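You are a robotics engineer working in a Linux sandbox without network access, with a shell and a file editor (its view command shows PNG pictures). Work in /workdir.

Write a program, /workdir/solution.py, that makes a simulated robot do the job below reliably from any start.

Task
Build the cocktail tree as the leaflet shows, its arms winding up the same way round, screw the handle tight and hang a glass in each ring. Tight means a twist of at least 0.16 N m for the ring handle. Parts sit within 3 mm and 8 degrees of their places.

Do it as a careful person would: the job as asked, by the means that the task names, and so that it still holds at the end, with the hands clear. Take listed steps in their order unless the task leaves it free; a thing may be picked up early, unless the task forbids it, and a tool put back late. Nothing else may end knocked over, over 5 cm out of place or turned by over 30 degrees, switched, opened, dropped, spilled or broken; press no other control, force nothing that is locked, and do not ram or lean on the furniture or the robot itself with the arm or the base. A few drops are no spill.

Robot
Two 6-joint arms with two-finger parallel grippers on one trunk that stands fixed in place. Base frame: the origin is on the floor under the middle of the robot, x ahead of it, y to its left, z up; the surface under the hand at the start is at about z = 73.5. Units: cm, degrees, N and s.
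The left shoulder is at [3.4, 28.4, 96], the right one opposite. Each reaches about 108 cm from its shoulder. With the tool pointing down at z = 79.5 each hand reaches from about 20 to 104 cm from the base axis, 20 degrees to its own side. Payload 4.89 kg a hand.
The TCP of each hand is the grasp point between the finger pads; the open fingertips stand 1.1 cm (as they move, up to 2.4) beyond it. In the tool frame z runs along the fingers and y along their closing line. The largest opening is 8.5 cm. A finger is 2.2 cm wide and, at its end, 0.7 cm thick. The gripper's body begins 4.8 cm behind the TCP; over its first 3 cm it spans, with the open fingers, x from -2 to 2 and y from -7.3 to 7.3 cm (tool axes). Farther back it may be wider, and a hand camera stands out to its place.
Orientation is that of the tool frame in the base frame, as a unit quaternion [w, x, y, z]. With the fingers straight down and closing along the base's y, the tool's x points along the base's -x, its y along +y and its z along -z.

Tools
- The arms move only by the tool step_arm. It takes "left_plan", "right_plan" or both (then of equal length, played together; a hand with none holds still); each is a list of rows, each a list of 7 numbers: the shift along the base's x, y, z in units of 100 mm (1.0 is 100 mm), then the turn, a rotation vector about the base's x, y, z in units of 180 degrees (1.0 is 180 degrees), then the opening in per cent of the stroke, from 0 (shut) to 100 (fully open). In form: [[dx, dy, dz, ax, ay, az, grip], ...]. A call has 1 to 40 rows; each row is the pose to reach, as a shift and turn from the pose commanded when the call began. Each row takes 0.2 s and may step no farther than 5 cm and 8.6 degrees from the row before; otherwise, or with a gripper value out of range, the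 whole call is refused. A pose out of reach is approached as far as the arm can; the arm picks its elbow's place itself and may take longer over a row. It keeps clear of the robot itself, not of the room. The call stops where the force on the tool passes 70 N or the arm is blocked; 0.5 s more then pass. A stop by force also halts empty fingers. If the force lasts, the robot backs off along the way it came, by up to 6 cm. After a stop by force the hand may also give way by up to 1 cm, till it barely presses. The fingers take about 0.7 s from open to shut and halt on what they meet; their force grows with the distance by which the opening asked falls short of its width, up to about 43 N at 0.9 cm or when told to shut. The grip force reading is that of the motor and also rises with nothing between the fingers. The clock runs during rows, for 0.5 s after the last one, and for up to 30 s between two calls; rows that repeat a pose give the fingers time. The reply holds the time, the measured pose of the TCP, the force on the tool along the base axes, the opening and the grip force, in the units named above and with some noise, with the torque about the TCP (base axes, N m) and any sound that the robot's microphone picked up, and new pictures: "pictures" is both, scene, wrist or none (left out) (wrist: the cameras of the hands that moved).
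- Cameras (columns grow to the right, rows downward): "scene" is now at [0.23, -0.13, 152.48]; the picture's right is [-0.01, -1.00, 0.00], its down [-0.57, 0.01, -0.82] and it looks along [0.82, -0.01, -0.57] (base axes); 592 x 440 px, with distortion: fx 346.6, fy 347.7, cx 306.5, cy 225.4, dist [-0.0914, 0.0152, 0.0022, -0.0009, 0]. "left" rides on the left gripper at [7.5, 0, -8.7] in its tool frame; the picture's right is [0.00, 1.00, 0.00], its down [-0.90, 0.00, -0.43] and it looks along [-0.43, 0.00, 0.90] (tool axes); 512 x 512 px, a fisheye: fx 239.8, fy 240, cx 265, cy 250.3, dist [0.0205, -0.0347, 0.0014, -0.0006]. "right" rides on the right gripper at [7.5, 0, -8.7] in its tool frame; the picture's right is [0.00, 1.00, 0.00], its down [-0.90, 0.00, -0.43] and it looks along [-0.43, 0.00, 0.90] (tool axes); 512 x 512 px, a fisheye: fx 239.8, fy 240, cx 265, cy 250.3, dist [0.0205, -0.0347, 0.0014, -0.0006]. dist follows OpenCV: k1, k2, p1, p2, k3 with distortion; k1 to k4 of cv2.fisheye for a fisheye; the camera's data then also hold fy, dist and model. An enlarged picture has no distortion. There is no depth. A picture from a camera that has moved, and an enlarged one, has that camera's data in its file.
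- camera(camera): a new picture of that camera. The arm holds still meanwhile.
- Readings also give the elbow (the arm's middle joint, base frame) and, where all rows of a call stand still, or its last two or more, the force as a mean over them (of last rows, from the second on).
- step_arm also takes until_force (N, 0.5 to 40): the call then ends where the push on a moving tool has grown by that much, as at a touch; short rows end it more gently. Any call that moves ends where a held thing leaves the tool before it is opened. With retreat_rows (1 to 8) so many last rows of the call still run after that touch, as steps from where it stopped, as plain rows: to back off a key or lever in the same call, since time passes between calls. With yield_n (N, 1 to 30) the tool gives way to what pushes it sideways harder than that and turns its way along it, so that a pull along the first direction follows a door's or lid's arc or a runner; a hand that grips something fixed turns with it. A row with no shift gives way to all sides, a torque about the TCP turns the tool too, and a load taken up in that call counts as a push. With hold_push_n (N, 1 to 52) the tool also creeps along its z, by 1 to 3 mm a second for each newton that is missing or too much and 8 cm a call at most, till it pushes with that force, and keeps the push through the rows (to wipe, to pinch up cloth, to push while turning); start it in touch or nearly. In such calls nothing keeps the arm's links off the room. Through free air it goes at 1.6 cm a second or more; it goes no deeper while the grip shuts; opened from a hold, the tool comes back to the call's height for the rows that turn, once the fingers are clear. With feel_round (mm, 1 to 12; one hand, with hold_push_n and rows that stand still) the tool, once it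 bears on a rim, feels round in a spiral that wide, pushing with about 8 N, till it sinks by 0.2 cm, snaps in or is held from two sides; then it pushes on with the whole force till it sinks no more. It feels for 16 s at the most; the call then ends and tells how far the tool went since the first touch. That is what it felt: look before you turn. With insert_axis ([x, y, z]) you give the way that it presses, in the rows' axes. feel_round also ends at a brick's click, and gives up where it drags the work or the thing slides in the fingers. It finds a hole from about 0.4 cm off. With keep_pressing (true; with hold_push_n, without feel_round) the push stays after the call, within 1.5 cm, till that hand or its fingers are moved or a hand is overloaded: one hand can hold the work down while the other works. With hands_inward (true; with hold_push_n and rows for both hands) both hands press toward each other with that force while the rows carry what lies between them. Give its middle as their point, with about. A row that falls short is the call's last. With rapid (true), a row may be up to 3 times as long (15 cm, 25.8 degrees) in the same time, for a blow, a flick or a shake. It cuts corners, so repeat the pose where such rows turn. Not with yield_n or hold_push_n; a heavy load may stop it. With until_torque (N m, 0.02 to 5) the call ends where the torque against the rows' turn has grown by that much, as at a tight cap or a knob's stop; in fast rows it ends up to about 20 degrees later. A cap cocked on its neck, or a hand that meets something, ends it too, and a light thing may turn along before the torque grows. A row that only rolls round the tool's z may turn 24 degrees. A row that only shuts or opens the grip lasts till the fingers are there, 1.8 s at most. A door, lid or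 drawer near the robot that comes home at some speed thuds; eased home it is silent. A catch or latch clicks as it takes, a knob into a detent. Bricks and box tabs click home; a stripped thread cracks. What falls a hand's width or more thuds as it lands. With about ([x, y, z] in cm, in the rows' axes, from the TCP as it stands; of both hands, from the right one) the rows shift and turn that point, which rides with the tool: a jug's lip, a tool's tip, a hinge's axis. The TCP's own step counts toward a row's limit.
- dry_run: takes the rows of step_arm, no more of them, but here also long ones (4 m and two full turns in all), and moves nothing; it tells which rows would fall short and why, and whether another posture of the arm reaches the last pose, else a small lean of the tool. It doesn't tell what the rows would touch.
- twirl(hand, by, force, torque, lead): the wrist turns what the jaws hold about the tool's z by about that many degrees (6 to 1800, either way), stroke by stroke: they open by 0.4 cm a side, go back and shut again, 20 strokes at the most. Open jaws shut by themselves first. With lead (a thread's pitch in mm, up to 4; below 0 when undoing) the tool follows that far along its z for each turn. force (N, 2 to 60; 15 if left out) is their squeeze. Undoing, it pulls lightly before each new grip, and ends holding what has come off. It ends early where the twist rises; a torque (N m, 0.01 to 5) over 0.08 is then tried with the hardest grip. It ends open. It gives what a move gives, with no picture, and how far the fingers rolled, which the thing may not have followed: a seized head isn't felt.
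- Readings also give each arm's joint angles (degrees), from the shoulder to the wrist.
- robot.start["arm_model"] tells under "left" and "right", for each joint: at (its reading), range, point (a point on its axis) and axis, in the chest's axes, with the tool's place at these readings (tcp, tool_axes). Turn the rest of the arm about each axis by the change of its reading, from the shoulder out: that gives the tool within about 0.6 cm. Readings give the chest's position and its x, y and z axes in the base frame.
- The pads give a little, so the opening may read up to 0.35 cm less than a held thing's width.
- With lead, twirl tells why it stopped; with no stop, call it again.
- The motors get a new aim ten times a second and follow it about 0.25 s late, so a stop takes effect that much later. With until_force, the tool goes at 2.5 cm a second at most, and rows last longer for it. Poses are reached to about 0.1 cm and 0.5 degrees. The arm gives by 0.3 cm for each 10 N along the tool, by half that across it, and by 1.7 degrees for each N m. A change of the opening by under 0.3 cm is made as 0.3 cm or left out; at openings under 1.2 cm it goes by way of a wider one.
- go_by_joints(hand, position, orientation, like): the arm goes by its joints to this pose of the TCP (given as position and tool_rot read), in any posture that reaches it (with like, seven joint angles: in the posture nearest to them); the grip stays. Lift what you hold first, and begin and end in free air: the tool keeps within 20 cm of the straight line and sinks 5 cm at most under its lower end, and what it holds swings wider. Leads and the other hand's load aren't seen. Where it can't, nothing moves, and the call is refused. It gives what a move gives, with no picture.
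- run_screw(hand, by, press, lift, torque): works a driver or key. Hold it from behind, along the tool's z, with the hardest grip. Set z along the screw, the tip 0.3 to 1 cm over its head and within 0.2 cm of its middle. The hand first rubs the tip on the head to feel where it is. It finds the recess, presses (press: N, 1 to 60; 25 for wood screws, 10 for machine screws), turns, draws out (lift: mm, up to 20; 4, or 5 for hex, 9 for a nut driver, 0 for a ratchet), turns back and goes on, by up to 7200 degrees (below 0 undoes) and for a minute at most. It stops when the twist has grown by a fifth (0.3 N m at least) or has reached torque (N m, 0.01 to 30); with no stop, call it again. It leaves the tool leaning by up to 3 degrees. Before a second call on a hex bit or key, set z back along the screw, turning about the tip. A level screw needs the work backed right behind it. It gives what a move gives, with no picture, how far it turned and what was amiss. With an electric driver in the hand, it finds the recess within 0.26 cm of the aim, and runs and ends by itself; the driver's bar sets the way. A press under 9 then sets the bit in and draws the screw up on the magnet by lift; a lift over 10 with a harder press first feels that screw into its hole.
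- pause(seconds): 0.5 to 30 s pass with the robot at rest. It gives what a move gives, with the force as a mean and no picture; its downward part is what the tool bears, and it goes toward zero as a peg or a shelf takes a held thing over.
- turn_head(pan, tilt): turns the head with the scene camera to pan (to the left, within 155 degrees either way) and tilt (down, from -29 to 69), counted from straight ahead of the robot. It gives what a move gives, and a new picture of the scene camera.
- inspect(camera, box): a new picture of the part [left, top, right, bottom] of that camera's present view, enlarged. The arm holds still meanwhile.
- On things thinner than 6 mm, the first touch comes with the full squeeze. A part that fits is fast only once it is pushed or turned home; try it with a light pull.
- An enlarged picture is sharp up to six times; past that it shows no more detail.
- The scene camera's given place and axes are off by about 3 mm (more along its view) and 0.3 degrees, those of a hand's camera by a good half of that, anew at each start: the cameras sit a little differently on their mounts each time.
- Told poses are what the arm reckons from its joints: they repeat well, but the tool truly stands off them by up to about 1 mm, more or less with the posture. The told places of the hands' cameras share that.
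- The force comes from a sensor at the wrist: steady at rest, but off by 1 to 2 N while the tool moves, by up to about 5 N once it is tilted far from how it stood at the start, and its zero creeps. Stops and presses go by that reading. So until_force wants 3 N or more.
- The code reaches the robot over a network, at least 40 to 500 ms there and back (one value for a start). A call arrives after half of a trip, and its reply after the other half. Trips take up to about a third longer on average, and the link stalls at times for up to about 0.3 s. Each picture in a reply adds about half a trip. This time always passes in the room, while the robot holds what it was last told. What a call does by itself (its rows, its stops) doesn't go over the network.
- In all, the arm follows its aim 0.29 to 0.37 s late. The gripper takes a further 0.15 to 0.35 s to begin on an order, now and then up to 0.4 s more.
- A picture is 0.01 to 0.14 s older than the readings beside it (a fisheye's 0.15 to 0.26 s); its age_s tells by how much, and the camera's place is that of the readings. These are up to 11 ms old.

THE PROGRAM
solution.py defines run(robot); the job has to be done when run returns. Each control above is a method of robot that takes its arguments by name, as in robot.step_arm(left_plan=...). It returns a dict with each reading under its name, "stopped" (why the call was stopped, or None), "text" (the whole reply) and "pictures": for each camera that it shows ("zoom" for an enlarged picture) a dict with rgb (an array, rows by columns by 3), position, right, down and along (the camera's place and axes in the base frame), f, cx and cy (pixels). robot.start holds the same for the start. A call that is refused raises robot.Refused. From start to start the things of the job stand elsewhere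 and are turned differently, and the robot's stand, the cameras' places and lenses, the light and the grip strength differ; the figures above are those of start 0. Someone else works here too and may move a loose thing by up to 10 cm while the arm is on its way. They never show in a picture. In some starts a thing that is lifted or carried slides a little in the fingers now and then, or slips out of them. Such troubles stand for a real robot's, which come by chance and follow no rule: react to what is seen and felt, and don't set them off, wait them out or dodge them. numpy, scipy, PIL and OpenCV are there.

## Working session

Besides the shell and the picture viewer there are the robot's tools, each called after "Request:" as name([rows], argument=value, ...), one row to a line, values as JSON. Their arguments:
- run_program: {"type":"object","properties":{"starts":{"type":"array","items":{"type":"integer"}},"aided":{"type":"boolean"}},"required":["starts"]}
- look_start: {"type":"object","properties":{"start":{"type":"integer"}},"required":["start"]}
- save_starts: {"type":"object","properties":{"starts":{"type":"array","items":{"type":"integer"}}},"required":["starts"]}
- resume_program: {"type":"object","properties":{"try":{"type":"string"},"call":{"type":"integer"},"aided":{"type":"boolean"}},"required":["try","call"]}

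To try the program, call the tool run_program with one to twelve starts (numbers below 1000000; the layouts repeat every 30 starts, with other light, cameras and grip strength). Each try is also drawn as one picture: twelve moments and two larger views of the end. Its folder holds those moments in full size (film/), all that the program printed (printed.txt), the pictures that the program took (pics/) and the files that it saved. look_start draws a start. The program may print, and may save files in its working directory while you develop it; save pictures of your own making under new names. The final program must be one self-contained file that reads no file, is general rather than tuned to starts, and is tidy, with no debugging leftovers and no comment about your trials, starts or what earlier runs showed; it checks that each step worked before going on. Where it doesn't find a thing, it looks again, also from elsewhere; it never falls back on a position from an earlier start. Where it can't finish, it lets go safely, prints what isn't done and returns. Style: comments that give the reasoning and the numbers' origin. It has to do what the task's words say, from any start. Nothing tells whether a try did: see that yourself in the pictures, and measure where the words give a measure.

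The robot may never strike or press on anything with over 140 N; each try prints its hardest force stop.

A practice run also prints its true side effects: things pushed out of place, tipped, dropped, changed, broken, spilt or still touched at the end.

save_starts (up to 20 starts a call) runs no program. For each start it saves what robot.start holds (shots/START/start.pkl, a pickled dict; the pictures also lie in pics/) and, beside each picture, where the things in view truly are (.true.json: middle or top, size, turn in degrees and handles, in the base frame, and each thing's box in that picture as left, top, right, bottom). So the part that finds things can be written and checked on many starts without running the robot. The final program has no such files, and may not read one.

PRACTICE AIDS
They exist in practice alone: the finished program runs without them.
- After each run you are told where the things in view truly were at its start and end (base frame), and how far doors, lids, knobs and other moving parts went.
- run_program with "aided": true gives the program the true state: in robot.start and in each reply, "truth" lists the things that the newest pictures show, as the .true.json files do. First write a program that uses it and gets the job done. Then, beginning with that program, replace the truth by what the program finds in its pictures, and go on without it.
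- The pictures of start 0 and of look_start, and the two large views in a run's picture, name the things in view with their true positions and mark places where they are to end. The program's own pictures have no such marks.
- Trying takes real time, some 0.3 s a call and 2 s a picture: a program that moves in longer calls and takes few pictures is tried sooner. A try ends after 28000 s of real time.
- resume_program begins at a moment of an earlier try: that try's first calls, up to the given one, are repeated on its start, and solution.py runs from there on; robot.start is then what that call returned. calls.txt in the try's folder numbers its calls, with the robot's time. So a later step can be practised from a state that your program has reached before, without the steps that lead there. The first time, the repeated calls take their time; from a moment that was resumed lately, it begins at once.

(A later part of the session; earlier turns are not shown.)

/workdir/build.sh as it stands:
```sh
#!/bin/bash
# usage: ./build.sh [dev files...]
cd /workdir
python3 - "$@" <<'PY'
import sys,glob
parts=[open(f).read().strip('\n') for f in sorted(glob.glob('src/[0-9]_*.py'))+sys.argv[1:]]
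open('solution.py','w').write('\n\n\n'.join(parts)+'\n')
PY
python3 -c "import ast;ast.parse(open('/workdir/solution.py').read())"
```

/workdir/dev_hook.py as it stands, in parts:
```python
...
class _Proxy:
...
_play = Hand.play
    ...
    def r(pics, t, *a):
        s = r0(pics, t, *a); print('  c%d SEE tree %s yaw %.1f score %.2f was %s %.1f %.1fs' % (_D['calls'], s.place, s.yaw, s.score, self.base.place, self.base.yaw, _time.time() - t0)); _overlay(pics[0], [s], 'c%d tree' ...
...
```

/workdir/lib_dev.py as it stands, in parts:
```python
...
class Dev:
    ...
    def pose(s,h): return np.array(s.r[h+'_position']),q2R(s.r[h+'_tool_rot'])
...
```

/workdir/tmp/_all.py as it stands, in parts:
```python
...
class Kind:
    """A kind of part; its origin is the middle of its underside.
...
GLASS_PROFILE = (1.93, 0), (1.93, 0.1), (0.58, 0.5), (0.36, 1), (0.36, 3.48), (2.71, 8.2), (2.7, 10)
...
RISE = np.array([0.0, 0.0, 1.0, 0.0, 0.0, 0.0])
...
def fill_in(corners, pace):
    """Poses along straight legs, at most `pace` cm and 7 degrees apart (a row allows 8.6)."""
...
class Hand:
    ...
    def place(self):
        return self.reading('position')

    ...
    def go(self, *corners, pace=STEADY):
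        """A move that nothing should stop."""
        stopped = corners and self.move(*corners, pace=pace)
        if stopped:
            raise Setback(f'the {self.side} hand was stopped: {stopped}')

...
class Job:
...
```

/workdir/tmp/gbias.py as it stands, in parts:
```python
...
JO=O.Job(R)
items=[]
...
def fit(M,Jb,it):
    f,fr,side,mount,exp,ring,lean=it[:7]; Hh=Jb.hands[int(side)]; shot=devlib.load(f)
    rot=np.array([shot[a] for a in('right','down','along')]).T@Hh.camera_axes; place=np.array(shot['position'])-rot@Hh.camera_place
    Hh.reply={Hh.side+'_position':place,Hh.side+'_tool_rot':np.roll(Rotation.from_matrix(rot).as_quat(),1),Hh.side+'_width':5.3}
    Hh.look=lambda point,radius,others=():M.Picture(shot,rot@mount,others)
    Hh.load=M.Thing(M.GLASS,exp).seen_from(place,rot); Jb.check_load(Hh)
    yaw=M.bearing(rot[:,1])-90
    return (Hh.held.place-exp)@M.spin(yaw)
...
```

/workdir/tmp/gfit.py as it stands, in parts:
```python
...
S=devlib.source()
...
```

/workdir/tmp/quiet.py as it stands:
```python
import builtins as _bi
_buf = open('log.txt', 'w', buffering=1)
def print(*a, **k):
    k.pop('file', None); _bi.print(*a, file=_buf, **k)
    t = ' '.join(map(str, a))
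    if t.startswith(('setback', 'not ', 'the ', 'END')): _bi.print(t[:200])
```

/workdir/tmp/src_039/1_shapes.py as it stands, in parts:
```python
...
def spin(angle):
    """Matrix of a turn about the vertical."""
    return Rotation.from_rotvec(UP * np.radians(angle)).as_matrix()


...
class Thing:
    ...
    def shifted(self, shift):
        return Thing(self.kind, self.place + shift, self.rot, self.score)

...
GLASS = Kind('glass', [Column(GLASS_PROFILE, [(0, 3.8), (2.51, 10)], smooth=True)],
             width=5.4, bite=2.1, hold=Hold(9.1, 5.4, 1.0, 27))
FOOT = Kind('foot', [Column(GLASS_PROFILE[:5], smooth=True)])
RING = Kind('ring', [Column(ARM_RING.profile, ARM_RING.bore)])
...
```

```bash
cd /workdir && cat tmp/gfit.py | head -40; cat > tmp/gbias2.py <<'EOF'
import sys; sys.path.insert(0,'/workdir/tmp')
from gbias import *
C=S.Column
variants={
 'cur':S.FOOT,
 'rim.1':S.Kind('foot',[C(S.GLASS_PROFILE[1:5],smooth=True)]),
 'old':S.Kind('foot',[C([(1.92,0.1),(0.55,0.55)]),C([(0.37,0.55),(0.37,3.5)])]),
 'rim.1-.2':S.Kind('foot',[C([(1.93,0.1),(1.93,0.2),(0.58,0.55),(0.36,1),(0.36,3.48)],smooth=True)]),
}
def many(it):
    out=[fit(O,JO,it)]
    for k,v in variants.items():
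        S.FOOT=v; out.append(fit(S,J,it))
    return out
if __name__=='__main__':
    with Pool(2) as P: r=np.array(P.map(many,items))
    L=np.array([it[6] for it in items]); mad=lambda a:1.48*np.median(abs(a-np.median(a,0)),0)
    for l in sorted(set(L)):
        x=r[L==l]; print('lean',l,len(x),'old',np.median(x[:,0],0),mad(x[:,0]))
        for i,k in enumerate(variants): print('   ',k,np.median(x[:,i+1],0),mad(x[:,i+1]),'diff',np.median(x[:,i+1]-x[:,0],0),mad(x[:,i+1]-x[:,0]), abs(x[:,i+1]-x[:,0]).max(0))
EOF
time python3 tmp/gbias2.py
```

```text
import sys,glob,json,pickle; sys.path.insert(0,'/workdir')
import devlib, numpy as np, cv2
from scipy.spatial.transform import Rotation
from multiprocessing import Pool
np.set_printoptions(precision=2,suppress=True,linewidth=200)
S=devlib.source()
class R: start=pickle.load(open('shots/0/start.pkl','rb'))
J=S.Job(R); H=J.hands[1]
D=pickle.load(open('tmp/gdata.pkl','rb'))
def pic_of(d):
    f,what,p,rot,place,trot=d
    H.reply={'right_position':place,'right_tool_rot':np.roll(Rotation.from_matrix(trot).as_quat(),1),'right_width':5.3 if what=='held' else 7.6}
    return S.Picture(devlib.load(f),np.zeros(3),[H])
def kind_of(m): return S.GLASS if m is None else S.Kind('glass',[S.Column(m[0],m[1],smooth=True)],width=5.4,bite=2.1)
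def one(a):
    d,m=a; K=kind_of(m); pic=pic_of(d)
    t=S.locate(pic,S.Thing(K,d[2],d[3]),0.9,6,0.6,3 if d[1]=='held' else 0)
    t=S.refine([pic],t,0.12,0.6,3 if d[1]=='held' else 0)
    sc=pic.scale(t.middle); pts,tan=t.outline(pic.eye,0.12,pic.others); ok=pic.shows(pic.project(pts),4); pts,tan=pts[ok],tan[ok]
    n=pic.normals(pts,tan); off,found=S.edge_offsets(pic,pts,n,0.12*sc)
    loc=t.local(pts); rad=S.unit(loc*[1,1,0])@t.rot.T
    dr=((pic.project(pts+0.01*rad)-pic.project(pts))*n).sum(1)/0.01
    dz=((pic.project(pts+0.01*t.rot[:,2])-pic.project(pts))*n).sum(1)/0.01
    return t.score,t.place-d[2],t.tilt,np.c_[loc[:,2],np.hypot(loc[:,0],loc[:,1]),off,dr,dz,found,np.full(len(pts),sc)]
def report(m,bins=True,step=2):
    sub=D[::step]
    with Pool(2) as P: r=P.map(one,[(d,m) for d in sub])
    for w in('stand','held'):
        k=[i for i,d in enumerate(sub) if d[1]==w]; sc=np.array([r[i][0] for i in k]); e=np.array([r[i][1] for i in k])
        print(w,'score min/10%/med',np.percentile(sc,[0,10,50]),'shift med',np.median(e,0),'mad',np.median(abs(e-np.median(e,0)),0),'tilt med',np.median([r[i][2] for i in k]).round(1))
    if not bins: return
    A=np.vstack([x[3] for x in r])
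    for lo,hi,rl,rh in [(-.1,.05,0,9),(.05,.3,1.5,9),(.3,1,0,9),(1,2,0,9),(2,3,0,9),(3,3.5,0,9),(3.5,4.5,.2,9),(4.5,5.5,0,9),(5.5,6.5,0,9),(6.5,7.2,0,9),(7.2,7.7,0,9),(7.7,8.2,0,9),(8.2,8.7,0,9),(8.7,9.3,0,9),(9.3,9.95,0,9),(9.95,11,2.58,9),(9.95,11,0,2.58)]:
        B=A[(A[:,0]>=lo)&(A[:,0]<hi)&(A[:,1]>rl)&(A[:,1]<rh)]
        F=B[B[:,5]>0]
        if len(F)<20: continue
        G=F[abs(F[:,3])>0.6*F[:,6]]
        x=np.linalg.lstsq(F[:,3:5],F[:,2])[0]
        print('z %.1f-%.1f n%d found %.2f dr med %.3f  ls(dr,dz) %.3f %.3f'%(lo,hi,len(B),B[:,5].mean(),np.median(G[:,2]/G[:,3]) if len(G) else np.nan,*x))
if __name__=='__main__':
lean 15 41 old [-0.03 -0.03  0.03] [0.07 0.09 0.04]
    cur [ 0.02 -0.02  0.01] [0.09 0.08 0.03] diff [ 0.06  0.   -0.03] [0.01 0.01 0.01] [0.36 0.06 0.48]
    rim.1 [ 0.   -0.02  0.01] [0.08 0.09 0.03] diff [ 0.03 -0.   -0.03] [0.01 0.01 0.01] [0.32 0.05 0.48]
    old [-0.   -0.02  0.01] [0.06 0.09 0.03] diff [ 0.02  0.   -0.03] [0.01 0.   0.01] [0.3  0.05 0.48]
    rim.1-.2 [-0.02 -0.01  0.01] [0.08 0.08 0.03] diff [ 0.01  0.   -0.03] [0.01 0.01 0.01] [0.31 0.06 0.48]
lean 30 16 old [ 0.14 -0.06  0.  ] [0.09 0.04 0.07]
    cur [ 0.22 -0.05 -0.03] [0.1  0.05 0.07] diff [ 0.09 -0.   -0.03] [0.02 0.01 0.01] [0.11 0.07 0.11]
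    rim.1 [ 0.18 -0.05 -0.03] [0.09 0.05 0.07] diff [ 0.03 -0.   -0.03] [0.01 0.   0.01] [0.08 0.05 0.11]
    old [ 0.17 -0.05 -0.03] [0.1  0.04 0.07] diff [ 0.02 -0.   -0.03] [0.01 0.   0.01] [0.06 0.04 0.11]
    rim.1-.2 [ 0.17 -0.05 -0.03] [0.09 0.05 0.07] diff [ 0.03 -0.   -0.03] [0.01 0.01 0.01] [0.07 0.07 0.11]
lean 45 17 old [ 0.05 -0.04 -0.  ] [0.19 0.06 0.04]
    cur [ 0.13 -0.03  0.  ] [0.2  0.05 0.03] diff [ 0.11  0.   -0.01] [0.01 0.   0.01] [0.37 0.02 0.06]
    rim.1 [ 0.07 -0.03  0.  ] [0.2  0.05 0.03] diff [ 0.02 -0.   -0.01] [0.01 0.01 0.01] [0.27 0.01 0.06]
    old [ 0.06 -0.04  0.  ] [0.2  0.06 0.03] diff [ 0.01 -0.   -0.01] [0.01 0.   0.01] [0.26 0.01 0.06]
    rim.1-.2 [ 0.06 -0.03  0.  ] [0.19 0.05 0.03] diff [ 0.02  0.   -0.01] [0.01 0.01 0.01] [0.28 0.02 0.06]
real	0m44.435s
user	1m21.891s
sys	0m3.570s
```

```bash
cd /workdir && cat mkdev.sh && ls dev* src tmp/x*.py 2>/dev/null && cat dev.py 2>/dev/null | head -150; ls runs | tail -20; ls runs/038_start63 | head -50
```

```text
#!/bin/bash
# usage: ./mkdev.sh [stop_step|0] [checkpoint.pkl] [extra dev file]
cd /workdir
echo "_STOP = ${1:-0}" > tmp/opts.py
if [ -n "$2" ] && [ "$2" != "-" ]; then echo "_RESUME = '$(base64 -w0 $2)'" >> tmp/opts.py; fi
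./build.sh tmp/opts.py tmp/quiet.py dev_hook.py $3
dev_hook.py
devlib.py
tmp/x.py
tmp/x1.py
tmp/x2.py
tmp/x3.py
tmp/x4.py
tmp/x5.py
tmp/x6.py
tmp/x7.py
tmp/x_glass.py

src:
1_shapes.py
2_vision.py
3_motion.py
4_job.py
035_start56
036_start57
036_start58
036_start59
036_start60
036_start61
036_start62
037_start63
037_start64
037_start65
037_start66
037_start67
037_start68
037_start69
037_start70
037_start71
037_start72
038_start63
038_start67
039_start63
calls.txt
ck_007.pkl
ck_022.pkl
ck_035.pkl
ck_045.pkl
ck_062.pkl
ck_081.pkl
ck_098.pkl
ck_117.pkl
ck_133.pkl
ck_153.pkl
ck_170.pkl
ck_188.pkl
ck_204.pkl
ck_222.pkl
ck_238.pkl
ck_266.pkl
ck_328.pkl
ck_344.pkl
ck_361.pkl
ck_378.pkl
ck_395.pkl
ck_412.pkl
ck_413.pkl
film
film.png
log.txt
ov_009.jpg
ov_011.jpg
ov_013.jpg
ov_015.jpg
ov_018.jpg
ov_020.jpg
ov_024.jpg
ov_026.jpg
ov_028.jpg
ov_031.jpg
ov_033.jpg
ov_038.jpg
ov_052.jpg
ov_057.jpg
ov_058.jpg
ov_069.jpg
ov_076.jpg
ov_077.jpg
ov_088.jpg
ov_093.jpg
ov_094.jpg
ov_105.jpg
ov_112.jpg
```

```bash
cd /workdir && cat dev_hook.py; cat tmp/x7.py; for d in runs/038_start63 runs/038_start67; do echo $d; ls $d | grep ck_ | tr '\n' ' '; grep -n -A14 'STEP.*hang_glass' $d/log.txt | cut -c1-190 | head -60; done
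```

```text
# ======== DEV HOOK ========
import time as _time, pickle as _pickle, base64 as _b64, traceback as _tb, sys as _sys
np.set_printoptions(precision=2, suppress=True, linewidth=220)
_D = dict(calls=0, truth=[], n=0, t0=_time.time(), clock=0, job=None)
_KINDS = {k.name: k for k in (BASE, POST_END, SLEEVE, SPACER, ARM, COLLAR, HANDLE, GLASS, RING, PEG)}
class _Proxy:
    def __init__(s, r): s._r = r; s.start = r.start; s.Refused = r.Refused
    def __getattr__(s, name):
        f = getattr(s._r, name)
        def g(**kw):
            r = f(**kw); _D['calls'] += 1; _D['clock'] = r.get('clock', _D['clock'])
            if r.get('truth'): _D['truth'] = r['truth']
            snd = [l[:120] for l in r.get('text', '').split('\n') if any(w in l.lower() for w in ('sound', 'heard', 'thud', 'crack', 'click', 'microphone'))]
            if snd: print('      SOUND', snd)
            if name not in ('step_arm', 'inspect', 'turn_head', 'pause'): print('   ', name, {k: v for k, v in kw.items()}, '->', r['text'][:400].replace('\n', ' | '))
            return r
        return g
_play = Hand.play
def _play2(self, poses, **o):
    r = _play(self, poses, **o)
    err = self.place - poses[-1][:3]
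    print('  c%d %s %s n%d %s e%s F%s T%s w%.2f/%.0f %s' % (_D['calls'], self.side[0], poses[-1], len(poses), o or '', err, self.reading('wrist_force'), self.reading('wrist_torque'), self.reading('width'), self.reading('grasp_force'), (r or '').replace('the force on the tool changed by as much as was asked','FORCE').replace('the commanded pose now lies','')[:100]))
    return r
Hand.play = _play2
_roll = Hand.roll
def _roll2(self, angle, step, **o):
    r = _roll(self, angle, step, **o)
    print('  c%d SCREW %d -> %s F%s T%s %s' % (_D['calls'], angle, self.pose, self.reading('wrist_force'), self.reading('wrist_torque'), (r or '')[:70]))
    return r
Hand.roll = _roll2
def _truth_err(t):
    name = {'glass': 'cordial glass'}.get(t.kind.name, t.kind.name); best = ''
    c = []
    for x in _D['truth']:
        if isinstance(x, dict) and x.get('name') == name and 'centre' in x: c.append(t.middle - np.array(x['centre']))
    return min(c, key=np.linalg.norm) if c else ''
def _overlay(pic, things, tag):
    im = np.ascontiguousarray(pic.rgb[..., ::-1]).copy()
    for t in things:
        pts, _ = t.outline(pic.eye, max(0.05, 6 / pic.scale(t.middle)), [o for o in pic.others if o is not t])
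        for u in pic.project(pts): cv2.circle(im, (int(u[0] * 8), int(u[1] * 8)), 6, (0, 0, 255), -1, cv2.LINE_AA, 3)
    cv2.putText(im, tag, (5, 18), 0, 0.55, (255, 255, 0), 2, cv2.LINE_AA)
    cv2.imwrite('ov_%03d.jpg' % _D['calls'], im, [1, 88])
_locate = locate
def locate(picture, thing, *a, **k):
    t = _locate(picture, thing, *a, **k)
    print('  c%d SEE %s %s yaw %.1f tilt %.1f score %.2f moved %s %.1f truth-err %s' % (_D['calls'], t.kind.name, t.place, t.yaw, t.tilt, t.score, t.place - thing.place, wrap(t.yaw - thing.yaw), _truth_err(t)))
    _overlay(picture, [t], 'c%d %s %.2f' % (_D['calls'], t.kind.name, t.score))
    return t
_find_tree = Job.find_tree
def _find_tree2(self, reach):
    t0 = _time.time(); global refine; r0 = refine
    def r(pics, t, *a):
        s = r0(pics, t, *a); print('  c%d SEE tree %s yaw %.1f score %.2f was %s %.1f %.1fs' % (_D['calls'], s.place, s.yaw, s.score, self.base.place, self.base.yaw, _time.time() - t0)); _overlay(pics[0], [s], 'c%d tree' % _D['calls']); return s
    refine = r
    try: _find_tree(self, reach)
    finally: refine = r0
Job.find_tree = _find_tree2
_check = Job.check_load
def _check2(self, hand):
    a = hand.load; _check(self, hand); b = hand.load
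    print('      LOAD %s shift %s turn %s held %s err %s' % (b.kind.name, b.place - a.place, np.degrees(Rotation.from_matrix(b.rot @ a.rot.T).as_rotvec()), hand.held.place, _truth_err(hand.held)))
Job.check_load = _check2
_survey = Job.survey
def _survey2(self, *a, **k):
    t0 = _time.time(); old = list(self.loose); _survey(self, *a, **k)
    same = [t for t in self.loose if any(o.kind is t.kind and level_distance(o.place, t.place) < 1 for o in old)]
    print('  c%d STOCK %.1fs kept %d (min %.2f) new:' % (_D['calls'], _time.time() - t0, len(same), min([t.score for t in same] + [1])), ' '.join('%s%s(%.1f,%.1f,%.0f|%.2f)' % ('F' * isinstance(t.kind, Fallen), t.kind.name.split()[-1][:3], *t.place[:2], t.yaw, t.score) for t in self.loose if t not in same))
Job.survey = _survey2
_upset = find_upset
def find_upset(picture, thing, h):
    t = _upset(picture, thing, h)
    print('  c%d UPSET %s %s dir %.0f tilt %.1f w %.2f score %.2f' % (_D['calls'], t.kind.name, t.place, t.yaw, getattr(t.kind, 'inside', t).tilt, t.kind.width, t.score))
    _overlay(picture, [t], 'c%d upset %.2f' % (_D['calls'], t.score))
    return t
_take = Job.take
def _take2(self, c):
    print('      TAKE %s %s %s -> %s %s lean %.0f bank %.0f yaw %.0f->%.0f gap %.1f' % (c.hand.side, c.thing.kind.name, c.thing.place, c.goal.kind.name, c.goal.place, c.lean, c.guise.tilt, c.take_yaw, c.give_yaw, c.gap))
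    _take(self, c)
Job.take = _take2
def _enc(o):
    if isinstance(o, Thing) and isinstance(o.kind, Fallen):
        r = Rotation.from_matrix(o.kind.inside.rot).as_euler('zyz', degrees=True)
        return ('T', (o.kind.standing.name, r[1], r[0]), o.place.tolist(), o.rot.tolist())
    if isinstance(o, Thing): return ('T', o.kind.name, o.place.tolist(), o.rot.tolist())
    if isinstance(o, Hand): return ('H', o.side)
    if isinstance(o, list): return [_enc(x) for x in o]
    if isinstance(o, dict) and 'rgb' in o: return {**o, 'rgb': o['rgb'].shape}
    return o
def _dec(o, job):
    if isinstance(o, tuple) and isinstance(o[0], str) and o[0] == 'T': return Thing(_KINDS[o[1]] if isinstance(o[1], str) else Fallen(_KINDS[o[1][0]], *o[1][1:]), o[2], np.array(o[3]))
    if isinstance(o, tuple) and isinstance(o[0], str) and o[0] == 'H': return job.hands[o[1] == 'right']
    if isinstance(o, list): return [_dec(x, job) for x in o]
    if isinstance(o, dict) and 'rgb' in o: return {**o, 'rgb': np.zeros(o['rgb'], np.uint8)}
    return o
_HF = ('load', 'opening', 'aim', 'pose', 'lens', 'camera_place', 'camera_axes', 'mount_error')
def _checkpoint(job):
    st = dict(job={k: _enc(v) for k, v in vars(job).items() if k not in ('robot', 'hands')}, hands=[{k: _enc(getattr(h, k)) for k in _HF} for h in job.hands], calls=_D['calls'], n=_D['n'])
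    open('ck_%03d.pkl' % _D['calls'], 'wb').write(_pickle.dumps(st))
_attempt = Job.attempt
_RESUME = globals().get('_RESUME')
def _attempt2(self, step, *a):
    _D['n'] += 1
    if _RESUME and _D['n'] <= _D['skip']: return True
    print('STEP %d %s %s  [call %d, clock %.0f, real %.0f]' % (_D['n'], step.__name__, ' '.join(getattr(getattr(x, 'kind', None), 'name', getattr(x, 'side', '')) for x in a), _D['calls'], _D['clock'], _time.time() - _D['t0']))
    r = _attempt(self, step, *a)
    if step.__name__ == 'calibrate': print('  mount', a[0].mount_error, 'mat %.2f' % self.mat, 'head', self.head_error)
    if r: _checkpoint(self)
    if _D['n'] == globals().get('_STOP'): raise SystemExit
    return r
Job.attempt = _attempt2
_init = Job.__init__
def _init2(self, robot):
    if _RESUME:
        st = _pickle.loads(_b64.b64decode(_RESUME))
        robot.start = dict(robot.start); robot.start['pictures'] = {s: _dec(h['lens'], None) for s, h in zip(('left', 'right'), st['hands'])}
    _init(self, robot); _D['job'] = self
    if _RESUME:
        if 'kit_area' not in st['job']: st['job']['kit_area'] = np.array(st['job'].pop('on_mat', [[67.5, -32.7], [95.5, 50.5]])) + [[-2], [2]]
        for k, v in st['job'].items(): setattr(self, k, _dec(v, self))
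        self.area = np.array(self.area)
        if not self.pegs: self.pegs = [Thing(PEG, [69.8, 43.4, self.mat])]
        for h, d in zip(self.hands, st['hands']):
            for k, v in d.items(): setattr(h, k, _dec(v, self))
            h.pose = np.r_[h.pose, 0][:6]
        _D['calls'], _D['skip'] = st['calls'], st['n']
Job.__init__ = _init2
_run = run
def run(robot):
    try: _run(_Proxy(robot))
    except SystemExit: pass
    except Exception: _tb.print_exc(file=_sys.stdout)
    print('END calls %d clock %.0f real %.0f' % (_D['calls'], _D['clock'], _time.time() - _D['t0']))
_init3 = Job.__init__
def _init4(self, robot):
    _init3(self, robot)
    for h in self.hands: h.take_measured_pose()
    self.loose = []
    self.base = Thing(BASE, [83.6, 10.45, self.mat], spin(177.5))
Job.__init__ = _init4
runs/038_start63
ck_007.pkl ck_022.pkl ck_035.pkl ck_045.pkl ck_062.pkl ck_081.pkl ck_098.pkl ck_117.pkl ck_133.pkl ck_153.pkl ck_170.pkl ck_188.pkl ck_204.pkl ck_222.pkl ck_238.pkl ck_266.pkl ck_328.pkl ck_344.pkl ck_361.pkl ck_378.pkl ck_395.pkl ck_412.pkl ck_413.pkl 312:STEP 18 hang_glass ring arm  [call 328, clock 783, real 1466]
313-  c331 STOCK 5.2s kept 5 (min 0.57) new: 
314-      TAKE right glass [ 90.97 -28.26  74.42] -> glass [75.59 11.07 78.02] lean 15 bank 0 yaw 318->348 gap 1.7
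315-  c332 r [ 90.92 -28.22  89.14 -42.    15.    -0.  ] n19  e[0.01 0.01 0.02] F[-0.1 -0.3  0.5] T[ 0.02 -0.01 -0.01] w7.60/0 
316-  c333 SEE glass [ 90.95 -28.11  74.42] yaw -0.0 tilt 0.0 score 0.80 moved [-0.02  0.15  0.  ] -0.0 truth-err 
317-  c334 r [ 90.9  -28.07  84.54 -42.    15.    -0.  ] n9 {'until_force': 4.0} e[ 0.06  0.06 -0.02] F[0.4 0.  1.1] T[-0.01  0.07 -0.02] w7.60/0 
318-  c335 r [ 90.9  -28.07  84.54 -42.    15.    -0.  ] n2  e[ 0.04 -0.05 -0.03] F[ 0.1 -0.4  1.2] T[ 0.01  0.02 -0.02] w5.36/18 
319-  c336 r [ 90.9  -28.07  89.14 -42.    15.    -0.  ] n6  e[-0.08 -0.03  0.04] F[ 0.5 -0.2 -0.8] T[-0.02  0.08 -0.04] w5.36/18 
320-  c337 r [ 75.58  11.07  96.66 -12.    15.03   0.  ] n30  e[ 0.02  0.03 -0.03] F[-0.2 -0.5 -0.2] T[ 0.05 -0.01  0.  ] w5.36/17 
321-  c338 SEE glass [75.65 11.08 86.58] yaw 29.7 tilt 0.4 score 0.84 moved [ 0.03 -0.01  0.04] 0.0 truth-err 
322-      LOAD glass shift [-0.04 -0.01 -0.03] turn [-0. -0. -0.] held [75.65 11.08 86.57] err 
323-  c339 SEE ring [75.49 11.36 84.78] yaw 175.5 tilt 0.0 score 0.74 moved [-0.1   0.29  0.21] 0.0 truth-err 
324-  c340 r [ 75.46  11.38  96.83 -12.    15.03   0.  ] n1  e[ 0.02  0.02 -0.  ] F[-0.5 -0.8 -0.1] T[ 0.08 -0.04 -0.02] w5.36/17 
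325-  c341 r [ 75.46  11.38  87.78 -12.    15.03   0.  ] n12 {'until_force': 4.0} e[ 0.09 -0.04  0.34] F[ 1.  -0.6  1. ] T[ 0.07 -0.01 -0.02] w5.36/18 stopped in row 12 (right hand): FORCE; 
326-  c342 r [ 75.55  11.34  88.12 -12.16  15.25   0.  ] n2  e[-0.09 -0.01  0.01] F[ 0.2 -1.2  0.4] T[0.15 0.06 0.03] w7.60/0 
--
329:STEP 19 hang_glass ring arm  [call 344, clock 819, real 1509]
330-  c345 r [ 48.   -56.02 103.98   0.     0.     0.  ] n20  e[-0.09  0.04  0.02] F[-0.3  1.4  0.2] T[-0.25 -0.03 -0.02] w7.60/0 
331-  c348 STOCK 4.9s kept 4 (min 0.57) new: 
332-      TAKE right glass [ 91.04 -18.23  74.42] -> glass [80.81  2.55 81.02] lean 15 bank 0 yaw 36->54 gap 2.0
333-  c349 r [ 90.98 -18.27  89.14  36.    15.    -0.  ] n20  e[-0.01  0.02 -0.  ] F[-1.1 -0.8  0.9] T[ 0.06 -0.1  -0.05] w7.60/0 
334-  c350 SEE glass [ 90.94 -18.11  74.42] yaw -0.0 tilt 0.0 score 0.84 moved [-0.09  0.12  0.  ] 0.0 truth-err 
335-  c351 r [ 90.89 -18.15  84.54  36.    15.    -0.  ] n9 {'until_force': 4.0} e[-0.05  0.    0.03] F[-1.2 -0.7  0.6] T[ 0.05 -0.1  -0.03] w7.60/0 
336-  c352 r [ 90.89 -18.15  84.54  36.    15.    -0.  ] n2  e[-0.05 -0.01  0.05] F[-0.9 -1.2  0.8] T[ 0.08 -0.1  -0.02] w5.40/18 
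337-  c353 r [ 90.89 -18.15  89.14  36.    15.    -0.  ] n6  e[-0.04  0.   -0.01] F[-1.1 -0.2 -0.6] T[ 0.   -0.1  -0.08] w5.40/19 
338-  c354 r [80.75  2.46 99.74 54.   14.97  0.  ] n17  e[-0.02  0.05  0.04] F[-0.3 -0.6 -0.5] T[ 0.04 -0.02 -0.01] w5.40/18 
339-  c355 SEE glass [80.8   2.45 89.61] yaw 18.1 tilt 0.2 score 0.77 moved [ 0.02 -0.09  0.01] 0.0 truth-err 
340-      LOAD glass shift [ 0.05 -0.07 -0.02] turn [-0. -0. -0.] held [80.81  2.45 89.61] err 
341-  c356 SEE ring [80.63  2.51 87.73] yaw 175.5 tilt 0.0 score 0.64 moved [-0.19 -0.05  0.16] -0.0 truth-err 
342-  c357 r [80.54  2.51 99.9  54.   14.97  0.  ] n1  e[ 0.   -0.03  0.  ] F[-0.8  0.  -0.4] T[-0.03 -0.06 -0.06] w5.40/18 
343-  c358 r [80.54  2.51 90.85 54.   14.97  0.  ] n12 {'until_force': 4.0} e[0.01 0.06 0.35] F[-1.3 -0.4  0.9] T[ 0.06 -0.13 -0.04] w5.40/18 stopped in row 12 (right hand): FORCE;  on the r
--
347:STEP 20 hang_glass ring arm  [call 361, clock 850, real 1548]
348-  c362 r [ 48.   -56.02 103.98   0.     0.     0.  ] n18  e[-0.02  0.05  0.04] F[-0.6  0.5  0.2] T[-0.12 -0.08 -0.06] w7.64/0 
349-  c365 STOCK 5.3s kept 3 (min 0.57) new: 
350-      TAKE right glass [ 81.55 -28.75  74.42] -> glass [90.53  4.89 84.02] lean 45 bank 0 yaw 300->60 gap 1.5
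351-  c366 r [ 81.23 -28.19  89.12 -60.    45.    -0.  ] n23  e[-0.01  0.05 -0.01] F[ 1.5 -1.5  1.2] T[ 0.2   0.17 -0.09] w7.64/0 
352-  c367 SEE glass [ 81.46 -28.59  74.42] yaw -0.0 tilt 0.0 score 0.80 moved [-0.09  0.16 -0.  ] 0.0 truth-err 
353-  c368 r [ 81.14 -28.03  84.52 -60.    45.    -0.  ] n9 {'until_force': 4.0} e[ 0.01 -0.03  0.02] F[ 1.2 -1.2  0.6] T[ 0.1   0.13 -0.07] w7.64/0 
354-  c369 r [ 81.14 -28.03  84.52 -60.    45.    -0.  ] n2  e[ 0.02 -0.02  0.04] F[ 1.5 -1.2  0.9] T[ 0.15  0.18 -0.11] w5.28/21 
355-  c370 r [ 81.14 -28.03  89.12 -60.    45.    -0.  ] n6  e[ 0.04  0.03 -0.06] F[ 1.3 -1.6  0.4] T[ 0.19  0.15 -0.11] w5.28/21 
356-  c371 r [ 90.22   4.36 102.71  60.    44.91   0.  ] n24  e[ 0.07  0.   -0.03] F[-2.1 -2.  -0.3] T[ 0.14 -0.11 -0.12] w5.28/21 
357-  c372 SEE glass [90.81  5.01 92.54] yaw 120.2 tilt 0.4 score 0.74 moved [0.22 0.07 0.  ] 0.0 truth-err 
358-      LOAD glass shift [-0.13 -0.15  0.12] turn [-0.  0. -0.] held [90.81  5.02 92.55] err 
359-  c373 SEE ring [90.45  4.86 90.68] yaw 175.5 tilt 0.0 score 0.70 moved [-0.07 -0.04  0.11] -0.0 truth-err 
360-  c374 r [ 89.93   4.24 102.81  60.    44.91   0.  ] n1  e[ 0.02  0.03 -0.03] F[-1.9 -1.4 -0.2] T[ 0.08 -0.1  -0.12] w5.28/21 
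361-  c375 r [89.93  4.24 93.76 60.   44.91  0.  ] n12 {'until_force': 4.0} e[0.   0.04 0.71] F[-0.5 -1.4  0.1] T[ 0.23 -0.12 -0.07] w5.28/21 stopped in row 12 (right hand): FORCE;  on the r
--
365:STEP 21 hang_glass ring arm  [call 378, clock 883, real 1594]
366-  c379 r [ 48.   -56.02 103.98   0.     0.     0.  ] n19  e[-0.06  0.01  0.01] F[-0.8  1.5 -0.3] T[-0.24 -0.1  -0.03] w7.68/0 
367-  c382 STOCK 4.6s kept 2 (min 0.61) new: 
368-      TAKE left glass [ 72.53 -23.16  74.42] -> glass [91.31 14.86 87.02] lean 15 bank 0 yaw 330->0 gap 1.0
369-  c383 l [ 72.48 -23.13  89.14 -30.    15.    -0.  ] n27  e[ 0.    0.03 -0.  ] F[-1.6 -1.2 -0.1] T[ 0.13 -0.23  0.01] w7.64/0 
370-  c384 SEE glass [ 72.33 -23.15  74.42] yaw -0.0 tilt 0.0 score 0.89 moved [-0.21  0.01 -0.  ] -0.0 truth-err 
371-  c385 l [ 72.27 -23.12  84.54 -30.    15.    -0.  ] n9 {'until_force': 4.0} e[ 0.01 -0.01  0.01] F[-1.5 -1.1  0.4] T[ 0.18 -0.18  0.03] w7.64/0 
372-  c386 l [ 72.27 -23.12  84.54 -30.    15.    -0.  ] n2  e[ 0.01 -0.01  0.01] F[-1.4 -0.9  0. ] T[ 0.14 -0.17  0.02] w5.36/22 
373-  c387 l [ 72.27 -23.12  89.14 -30.    15.    -0.  ] n6  e[-0.01 -0.01 -0.05] F[-1.  -1.4 -1.3] T[ 0.18 -0.14 -0.01] w5.36/22 
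374-  c388 l [ 91.26  14.86 105.7    0.    15.02   0.  ] n38  e[-0.03 -0.03 -0.07] F[-1.1 -1.2 -0.3] T[ 0.15 -0.13 -0.01] w5.36/21 
375-  c389 SEE glass [91.3  14.8  95.46] yaw 30.2 tilt 0.4 score 0.88 moved [ 0.01 -0.09 -0.04] 0.0 truth-err 
376-      LOAD glass shift [ 0.02 -0.09  0.04] turn [-0.  0. -0.] held [91.28 14.79 95.46] err 
runs/038_start67
ck_007.pkl ck_022.pkl ck_035.pkl ck_045.pkl ck_062.pkl ck_081.pkl ck_098.pkl ck_117.pkl ck_133.pkl ck_153.pkl ck_169.pkl ck_186.pkl ck_203.pkl ck_221.pkl ck_238.pkl ck_259.pkl ck_321.pkl ck_337.pkl ck_354.pkl ck_385.pkl ck_402.pkl ck_419.pkl ck_420.pkl 305:STEP 18 hang_glass ring arm  [call 321, clock 793, real 1496]
306-  c324 STOCK 5.4s kept 5 (min 0.59) new: 
307-      TAKE right glass [ 90.87 -28.29  74.32] -> glass [74.96 11.37 77.92] lean 15 bank 0 yaw 312->6 gap 2.0
308-  c325 r [ 90.83 -28.24  89.05 -48.    15.    -0.  ] n18  e[ 0.05 -0.01 -0.02] F[ 0.8 -0.1 -0.1] T[0.01 0.13 0.  ] w7.64/0 
309-  c326 SEE glass [ 90.6  -28.06  74.32] yaw -0.0 tilt 0.0 score 0.88 moved [-0.27  0.23  0.  ] -0.0 truth-err 
310-  c327 r [ 90.56 -28.01  84.45 -48.    15.    -0.  ] n9 {'until_force': 4.0} e[ 0.01 -0.01 -0.01] F[ 0.9 -1.1  0.4] T[0.18 0.17 0.02] w7.64/0 
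311-  c328 r [ 90.56 -28.01  84.45 -48.    15.    -0.  ] n2  e[-0.01 -0.01  0.02] F[ 1.1 -0.4 -0.1] T[0.05 0.23 0.  ] w5.28/26 
312-  c329 r [ 90.56 -28.01  89.05 -48.    15.    -0.  ] n6  e[-0.03  0.   -0.01] F[ 0.9 -0.7 -1. ] T[ 0.08  0.11 -0.01] w5.28/26 
313-  c330 r [74.89 11.37 96.62  6.   15.03  0.  ] n30  e[0.03 0.05 0.01] F[ 0.3 -0.3 -1.1] T[0.05 0.03 0.02] w5.20/20 
314-  c331 SEE glass [74.88 11.44 86.5 ] yaw 53.9 tilt 0.8 score 0.78 moved [-0.09 -0.01  0.02] -0.0 truth-err 
315-      LOAD glass shift [ 0.09 -0.01 -0.03] turn [ 0. -0.  0.] held [74.88 11.43 86.49] err 
316-  c332 SEE ring [74.65 11.12 84.63] yaw 176.9 tilt 0.0 score 0.74 moved [-0.31 -0.25  0.16] -0.0 truth-err 
317-  c333 r [74.68 11.13 96.77  6.   15.03  0.  ] n1  e[ 0.05 -0.02 -0.04] F[ 1.  -0.3 -0.9] T[0.06 0.15 0.02] w5.20/20 
318-  c334 r [74.68 11.13 87.72  6.   15.03  0.  ] n12 {'until_force': 4.0} e[0.08 0.04 0.52] F[ 2.8  0.  -0.2] T[ 0.08 -0.02  0.03] w5.16/20 stopped in row 12 (right hand): FORCE;  on the r
319-  c335 r [74.76 11.17 88.24  5.92 15.08  0.  ] n2  e[-0.12  0.01  0.  ] F[ 0.5 -0.5 -0.3] T[0.11 0.07 0.04] w7.60/0 
--
322:STEP 19 hang_glass ring arm  [call 337, clock 830, real 1543]
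323-  c338 r [ 48.   -55.99 103.99   0.     0.     0.  ] n20  e[ 0.01 -0.04 -0.02] F[ 0.7 -0.8 -0.3] T[0.15 0.16 0.03] w7.60/0 
324-  c341 STOCK 4.7s kept 4 (min 0.60) new: 
325-      TAKE right glass [ 90.91 -18.22  74.32] -> glass [80.38  2.98 80.92] lean 15 bank 0 yaw 12->30 gap 2.0
326-  c342 r [ 90.84 -18.23  89.05  12.    15.    -0.  ] n20  e[0.02 0.01 0.  ] F[ 0.5 -0.6  0. ] T[0.09 0.09 0.05] w7.60/0 
327-  c343 SEE glass [ 90.59 -18.05  74.32] yaw -0.0 tilt 0.0 score 0.89 moved [-0.32  0.17 -0.  ] -0.0 truth-err 
328-  c344 r [ 90.52 -18.07  84.45  12.    15.    -0.  ] n9 {'until_force': 4.0} e[-0.   -0.03 -0.02] F[0.8 0.  0. ] T[0.01 0.12 0.03] w7.60/0 
329-  c345 r [ 90.52 -18.07  84.45  12.    15.    -0.  ] n2  e[-0.   -0.03  0.  ] F[ 0.8 -0.1  0.2] T[0.05 0.14 0.04] w5.24/26 
330-  c346 r [ 90.52 -18.07  89.05  12.    15.    -0.  ] n6  e[-0.04 -0.05  0.  ] F[ 0.4 -0.7 -1.2] T[0.1  0.06 0.01] w5.24/26 
331-  c347 r [80.32  2.94 99.6  30.   15.13  0.  ] n17  e[-0.02 -0.   -0.05] F[ 0.4 -0.7 -0.5] T[0.11 0.09 0.04] w5.24/26 
332-  c348 SEE glass [80.36  3.06 89.44] yaw 18.0 tilt 0.4 score 0.78 moved [0.02 0.09 0.02] 0.0 truth-err 
333-      LOAD glass shift [-0.04  0.05 -0.02] turn [-0.  0. -0.] held [80.35  3.03 89.45] err 
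334-  c349 SEE ring [80.05  2.77 87.61] yaw 176.9 tilt 0.0 score 0.74 moved [-0.33 -0.21  0.14] -0.0 truth-err 
335-  c350 r [79.97  2.67 99.71 30.   15.13  0.  ] n1  e[ 0.02 -0.01  0.  ] F[ 0.6 -0.2 -1. ] T[0.08 0.13 0.  ] w5.24/26 
336-  c351 r [79.97  2.67 90.66 30.   15.13  0.  ] n12 {'until_force': 4.0} e[0.05 0.07 0.4 ] F[ 1.3 -0.2  0.7] T[0.06 0.17 0.05] w5.24/27 stopped in row 12 (right hand): FORCE;  on the row'
--
340:STEP 20 hang_glass ring arm  [call 354, clock 863, real 1587]
341-  c355 r [ 48.   -55.99 103.99   0.     0.     0.  ] n18  e[-0.04  0.05 -0.04] F[ 1.2 -0.9  0.3] T[0.15 0.18 0.01] w7.57/0 
342-  c358 STOCK 4.8s kept 3 (min 0.62) new: 
343-      TAKE right glass [ 81.31 -28.83  74.32] -> glass [90.04  5.54 83.92] lean 45 bank 0 yaw 300->66 gap 1.5
344-  c359 r [ 80.99 -28.27  89.02 -60.    45.     0.  ] n23  e[-0.03  0.01  0.02] F[ 0.4 -0.4 -1.4] T[-0.09 -0.02 -0.02] w7.57/0 
345-  c360 SEE glass [ 81.12 -28.59  74.32] yaw 0.0 tilt 0.0 score 0.81 moved [-0.19  0.23  0.  ] 0.0 truth-err 
346-  c361 r [ 80.8  -28.04  84.42 -60.    45.     0.  ] n9 {'until_force': 4.0} e[ 0.02  0.01 -0.02] F[ 0.6 -0.3 -0.7] T[-0.05  0.05 -0.03] w7.57/0 
347-  c362 r [ 80.8  -28.04  84.42 -60.    45.     0.  ] n2  e[ 0.02  0.02 -0.04] F[ 1.  -0.4 -0.6] T[-0.06  0.08 -0.07] w5.28/26 
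348-  c363 r [ 80.8  -28.04  89.02 -60.    45.     0.  ] n6  e[-0.05 -0.    0.02] F[ 0.8 -0.3 -1.7] T[-0.06  0.03 -0.06] w5.28/26 
349-  c364 r [ 89.77   4.95 102.53  66.    44.98   0.  ] n25  e[ 0.02 -0.05  0.01] F[-0.4 -0.2  0.8] T[-0.03  0.07 -0.04] w5.28/26 
350-  c365 SEE glass [89.87  5.59 92.5 ] yaw 126.0 tilt 0.6 score 0.73 moved [-0.15  0.1   0.02] -0.0 truth-err 
351-      LOAD glass shift [-0.04  0.17 -0.  ] turn [ 0. -0.  0.] held [89.88  5.59 92.51] err 
352-  c366 SEE ring [89.7   5.21 90.57] yaw 176.9 tilt 0.0 score 0.65 moved [-0.34 -0.33  0.1 ] -0.0 truth-err 
353-  c367 r [ 89.58   4.53 102.6   66.    44.98   0.  ] n1  e[-0.04 -0.    0.03] F[ 0.1 -0.2  0.6] T[0.   0.12 0.03] w5.28/26 
354-  c368 r [89.58  4.53 93.55 66.   44.98  0.  ] n12 {'until_force': 4.0} e[-0.04  0.04  7.49] F[0.1 0.2 2. ] T[-0.09  0.11 -0.01] w5.24/26 stopped in row 4 (right hand): FORCE;  on the ro
--
374:STEP 21 hang_glass ring arm  [call 385, clock 912, real 1663]
375-  c386 r [ 48.   -55.99 103.99   0.     0.     0.  ] n19  e[-0.02  0.05  0.01] F[ 1.4 -0.7  0. ] T[0.1  0.2  0.02] w7.64/0 
376-  c389 STOCK 5.2s kept 2 (min 0.67) new: 
377-      TAKE left glass [ 81.28 -18.71  74.32] -> glass [90.59 15.52 86.92] lean 30 bank 0 yaw 300->282 gap 1.6
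378-  c390 l [ 81.19 -18.55  89.11 -60.    30.    -0.  ] n27  e[ 0.04 -0.02 -0.01] F[ 0.7  1.7 -1.6] T[-0.31  0.04 -0.13] w7.60/0 
379-  c391 SEE glass [ 81.15 -18.5   74.32] yaw 0.0 tilt 0.0 score 0.90 moved [-0.13  0.22  0.  ] 0.0 truth-err 
380-  c392 l [ 81.06 -18.33  84.51 -60.    30.    -0.  ] n9 {'until_force': 4.0} e[ 0.01  0.03 -0.01] F[ 0.5  0.7 -0.8] T[-0.14  0.05 -0.11] w7.60/0 
381-  c393 l [ 81.06 -18.33  84.51 -60.    30.    -0.  ] n2  e[ 0.01  0.03 -0.  ] F[ 0.5  1.  -0.7] T[-0.18  0.06 -0.12] w5.24/26 
382-  c394 l [ 81.06 -18.33  89.11 -60.    30.    -0.  ] n6  e[-0.02  0.04 -0.  ] F[ 1.1  1.6 -1.9] T[-0.28  0.07 -0.16] w5.24/26 
383-  c395 l [ 90.54  15.73 105.66 -78.    30.13   0.  ] n38  e[ 0.04 -0.01  0.01] F[-0.2  1.6 -2.2] T[-0.31 -0.03 -0.02] w5.20/19 
384-  c396 SEE glass [90.51 15.46 95.53] yaw -18.0 tilt 0.4 score 0.79 moved [-0.11 -0.04  0.05] -0.0 truth-err 
385-      LOAD glass shift [-0.02 -0.13 -0.04] turn [0. 0. 0.] held [90.49 15.48 95.53] err 
```

```bash
cd /workdir && cat tmp/quiet.py && sed -i 's/GLASS_PROFILE\[:5\]/GLASS_PROFILE[1:5]/' src/1_shapes.py && cat > tmp/x8.py <<'EOF'
_seats = Job.seats
def _seats2(self, hand, goal, yaw, force, slack):
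    if goal.kind is not GLASS: return _seats(self, hand, goal, yaw, force, slack)
    over = hand.pose.copy(); res = {}
    def probe(d):
        p = over + np.r_[spin(yaw) @ d, 0, 0, 0]
        _play(hand, np.array([p, p, p]))
        st = _play(hand, np.vstack(fill_in([p, p - 2.4 * RISE], 0.4)), until_force=3.0)
        dz = p[2] - hand.place[2]
        _play(hand, np.vstack(fill_in([hand.pose, p], 0.8)))
        return not (st and dz < 2.1)
    for ax, name in ((0, 'fwd'), (1, 'side')):
        mid = np.zeros(3)
        if ax == 1 and res['fwd']: mid[0] = np.mean(res['fwd'])
        ok = []
        for v in (0, 0.08, -0.08, 0.16, -0.16, 0.24, -0.24, 0.32, -0.32, 0.4, -0.4):
            if ok and ((v > 0 and v - max(ok) > 0.09) or (v < 0 and min(ok) - v > 0.09)): continue
            d = mid.copy(); d[ax] = v
            if probe(d): ok.append(v)
        res[name] = ok
    print('WINDOW', hand.side, 'lean %.0f yaw %.0f' % (over[4], yaw), {k: (min(v), max(v)) if v else None for k, v in res.items()})
    c = np.array([np.mean(res['fwd'] or [0]), np.mean(res['side'] or [0]), 0])
    hand.go(over + np.r_[spin(yaw) @ c, 0, 0, 0])
    return _seats(self, hand, goal.shifted(spin(yaw) @ c), yaw, force, slack)
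Job.seats = _seats2
EOF
./mkdev.sh 0 runs/038_start67/ck_321.pkl tmp/x8.py
```

```text
import builtins as _bi
_buf = open('log.txt', 'w', buffering=1)
def print(*a, **k):
    k.pop('file', None); _bi.print(*a, file=_buf, **k)
    t = ' '.join(map(str, a))
    if t.startswith(('setback', 'not ', 'the ', 'END')): _bi.print(t[:200])
```

Request:
resume_program(try="038_start67", call=321)

```text
start 67: the program ran to its end; ended at 1401 s after 342 calls; force stops 0; side effects: none; picture: runs/040_start67/film.png
truly, at the start (base frame, cm): long sleeve middle [90.3, -4.5, 78.1], turned -90.0 degrees; ring arm middle [90.8, 27.2, 75.4], turned 90.0 degrees; cordial glass middle [90.8, -18.0, 79.4], turned -90.0 degrees; short spacer middle [82.8, -4.0, 74.9], turned -90.0 degrees; ring arm middle [81.8, 27.2, 75.4], turned 90.0 degrees; cordial glass middle [90.8, -28.0, 79.4], turned -90.0 degrees; short spacer middle [75.8, -4.0, 74.9], turned -90.0 degrees; ring arm middle [72.8, 27.2, 75.4], turned 90.0 degrees; cordial glass middle [81.3, -18.5, 79.4], turned -90.0 degrees; short spacer middle [75.8, -10.5, 74.9], turned -90.0 degrees; ring arm middle [87.8, 42.2, 75.4], turned 90.0 degrees; cordial glass middle [81.3, -28.5, 79.4], turned -90.0 degrees; short spacer middle [82.8, -10.5, 74.9], turned -90.0 degrees; ring arm middle [78.8, 42.2, 75.4], turned 90.0 degrees; cordial glass middle [72.3, -23.0, 79.4], turned -90.0 degrees; top collar middle [90.3, -11.0, 74.8], turned -90.0 degrees
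truly, at the end (base frame, cm): long sleeve middle [83.4, 10.8, 80.8], turned -82.0 degrees; ring arm middle [87.0, 7.8, 91.5], turned -40.0 degrees; cordial glass middle [80.2, 2.9, 86.0], turned -74.0 degrees; short spacer middle [83.4, 10.8, 87.0], turned -87.0 degrees; ring arm middle [78.7, 11.0, 85.5], turned 177.0 degrees; cordial glass middle [74.9, 11.3, 83.0], turned -31.0 degrees; short spacer middle [83.4, 10.8, 96.0], turned -88.0 degrees; ring arm middle [82.3, 15.4, 97.5], turned 103.0 degrees; cordial glass middle [90.7, 15.3, 92.0], turned -111.0 degrees; short spacer middle [83.4, 10.8, 93.0], turned -60.0 degrees; ring arm middle [81.6, 6.4, 88.5], turned -111.0 degrees; cordial glass middle [89.9, 5.4, 89.0], turned 35.0 degrees; short spacer middle [83.4, 10.8, 90.0], turned -84.0 degrees; ring arm middle [87.4, 13.3, 94.5], turned 32.0 degrees; cordial glass middle [81.4, 19.1, 95.0], turned -65.0 degrees; top collar middle [83.3, 10.8, 98.9], turned 20.0 degrees
the tree is built, its handle is tight and all five glasses hang
END calls 663 clock 1401 real 2211
```

```bash
cd /workdir && ls runs | tail -3 && grep -E 'WINDOW|LOAD|SEE ring|setback' runs/040_start67/log.txt | cut -c1-170; grep -n FOOT src/*.py
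```

```text
038_start67
039_start63
040_start67
      LOAD glass shift [ 0.11  0.01 -0.06] turn [0. 0. 0.] held [74.83 11.4  86.5 ] err 
  c332 SEE ring [74.66 11.12 84.65] yaw 176.9 tilt 0.0 score 0.75 moved [-0.3  -0.26  0.17] -0.0 truth-err 
WINDOW right lean 15 yaw 6 {'fwd': (-0.16, 0.32), 'side': (-0.24, 0.16)}
      LOAD glass shift [-0.06  0.06  0.03] turn [ 0. -0.  0.] held [80.4   3.18 89.49] err 
  c401 SEE ring [80.06  2.79 87.61] yaw 176.9 tilt 0.0 score 0.77 moved [-0.32 -0.19  0.14] -0.0 truth-err 
WINDOW right lean 15 yaw 30 {'fwd': (-0.16, 0.4), 'side': (-0.16, 0.24)}
      LOAD glass shift [-0.01  0.07 -0.03] turn [0. 0. 0.] held [89.95  5.44 92.48] err 
  c470 SEE ring [89.71  5.24 90.55] yaw 176.9 tilt 0.0 score 0.66 moved [-0.33 -0.3   0.08] -0.0 truth-err 
WINDOW right lean 45 yaw 66 {'fwd': (0, 0.32), 'side': (-0.24, 0.24)}
      LOAD glass shift [-0.05 -0.13 -0.07] turn [-0. -0. -0.] held [90.51 15.42 95.53] err 
  c536 SEE ring [90.47 15.35 93.61] yaw 176.9 tilt 0.0 score 0.60 moved [-0.12 -0.17  0.14] -0.0 truth-err 
WINDOW left lean 30 yaw 282 {'fwd': (-0.24, 0.32), 'side': (-0.32, 0.08)}
      LOAD glass shift [ 0.1  -0.09 -0.1 ] turn [-0. -0. -0.] held [81.04 19.1  98.49] err 
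  c608 SEE ring [81.19 19.14 96.61] yaw 176.9 tilt 0.0 score 0.68 moved [-0.08  0.02  0.14] -0.0 truth-err 
WINDOW left lean 15 yaw 324 {'fwd': (-0.16, 0.32), 'side': (-0.16, 0.16)}
src/1_shapes.py:357:FOOT = Kind('foot', [Column(GLASS_PROFILE[1:5], smooth=True)])
src/4_job.py:282:            seen.place = refine([picture], Thing(FOOT, seen.place, seen.rot), 0.1).place
```

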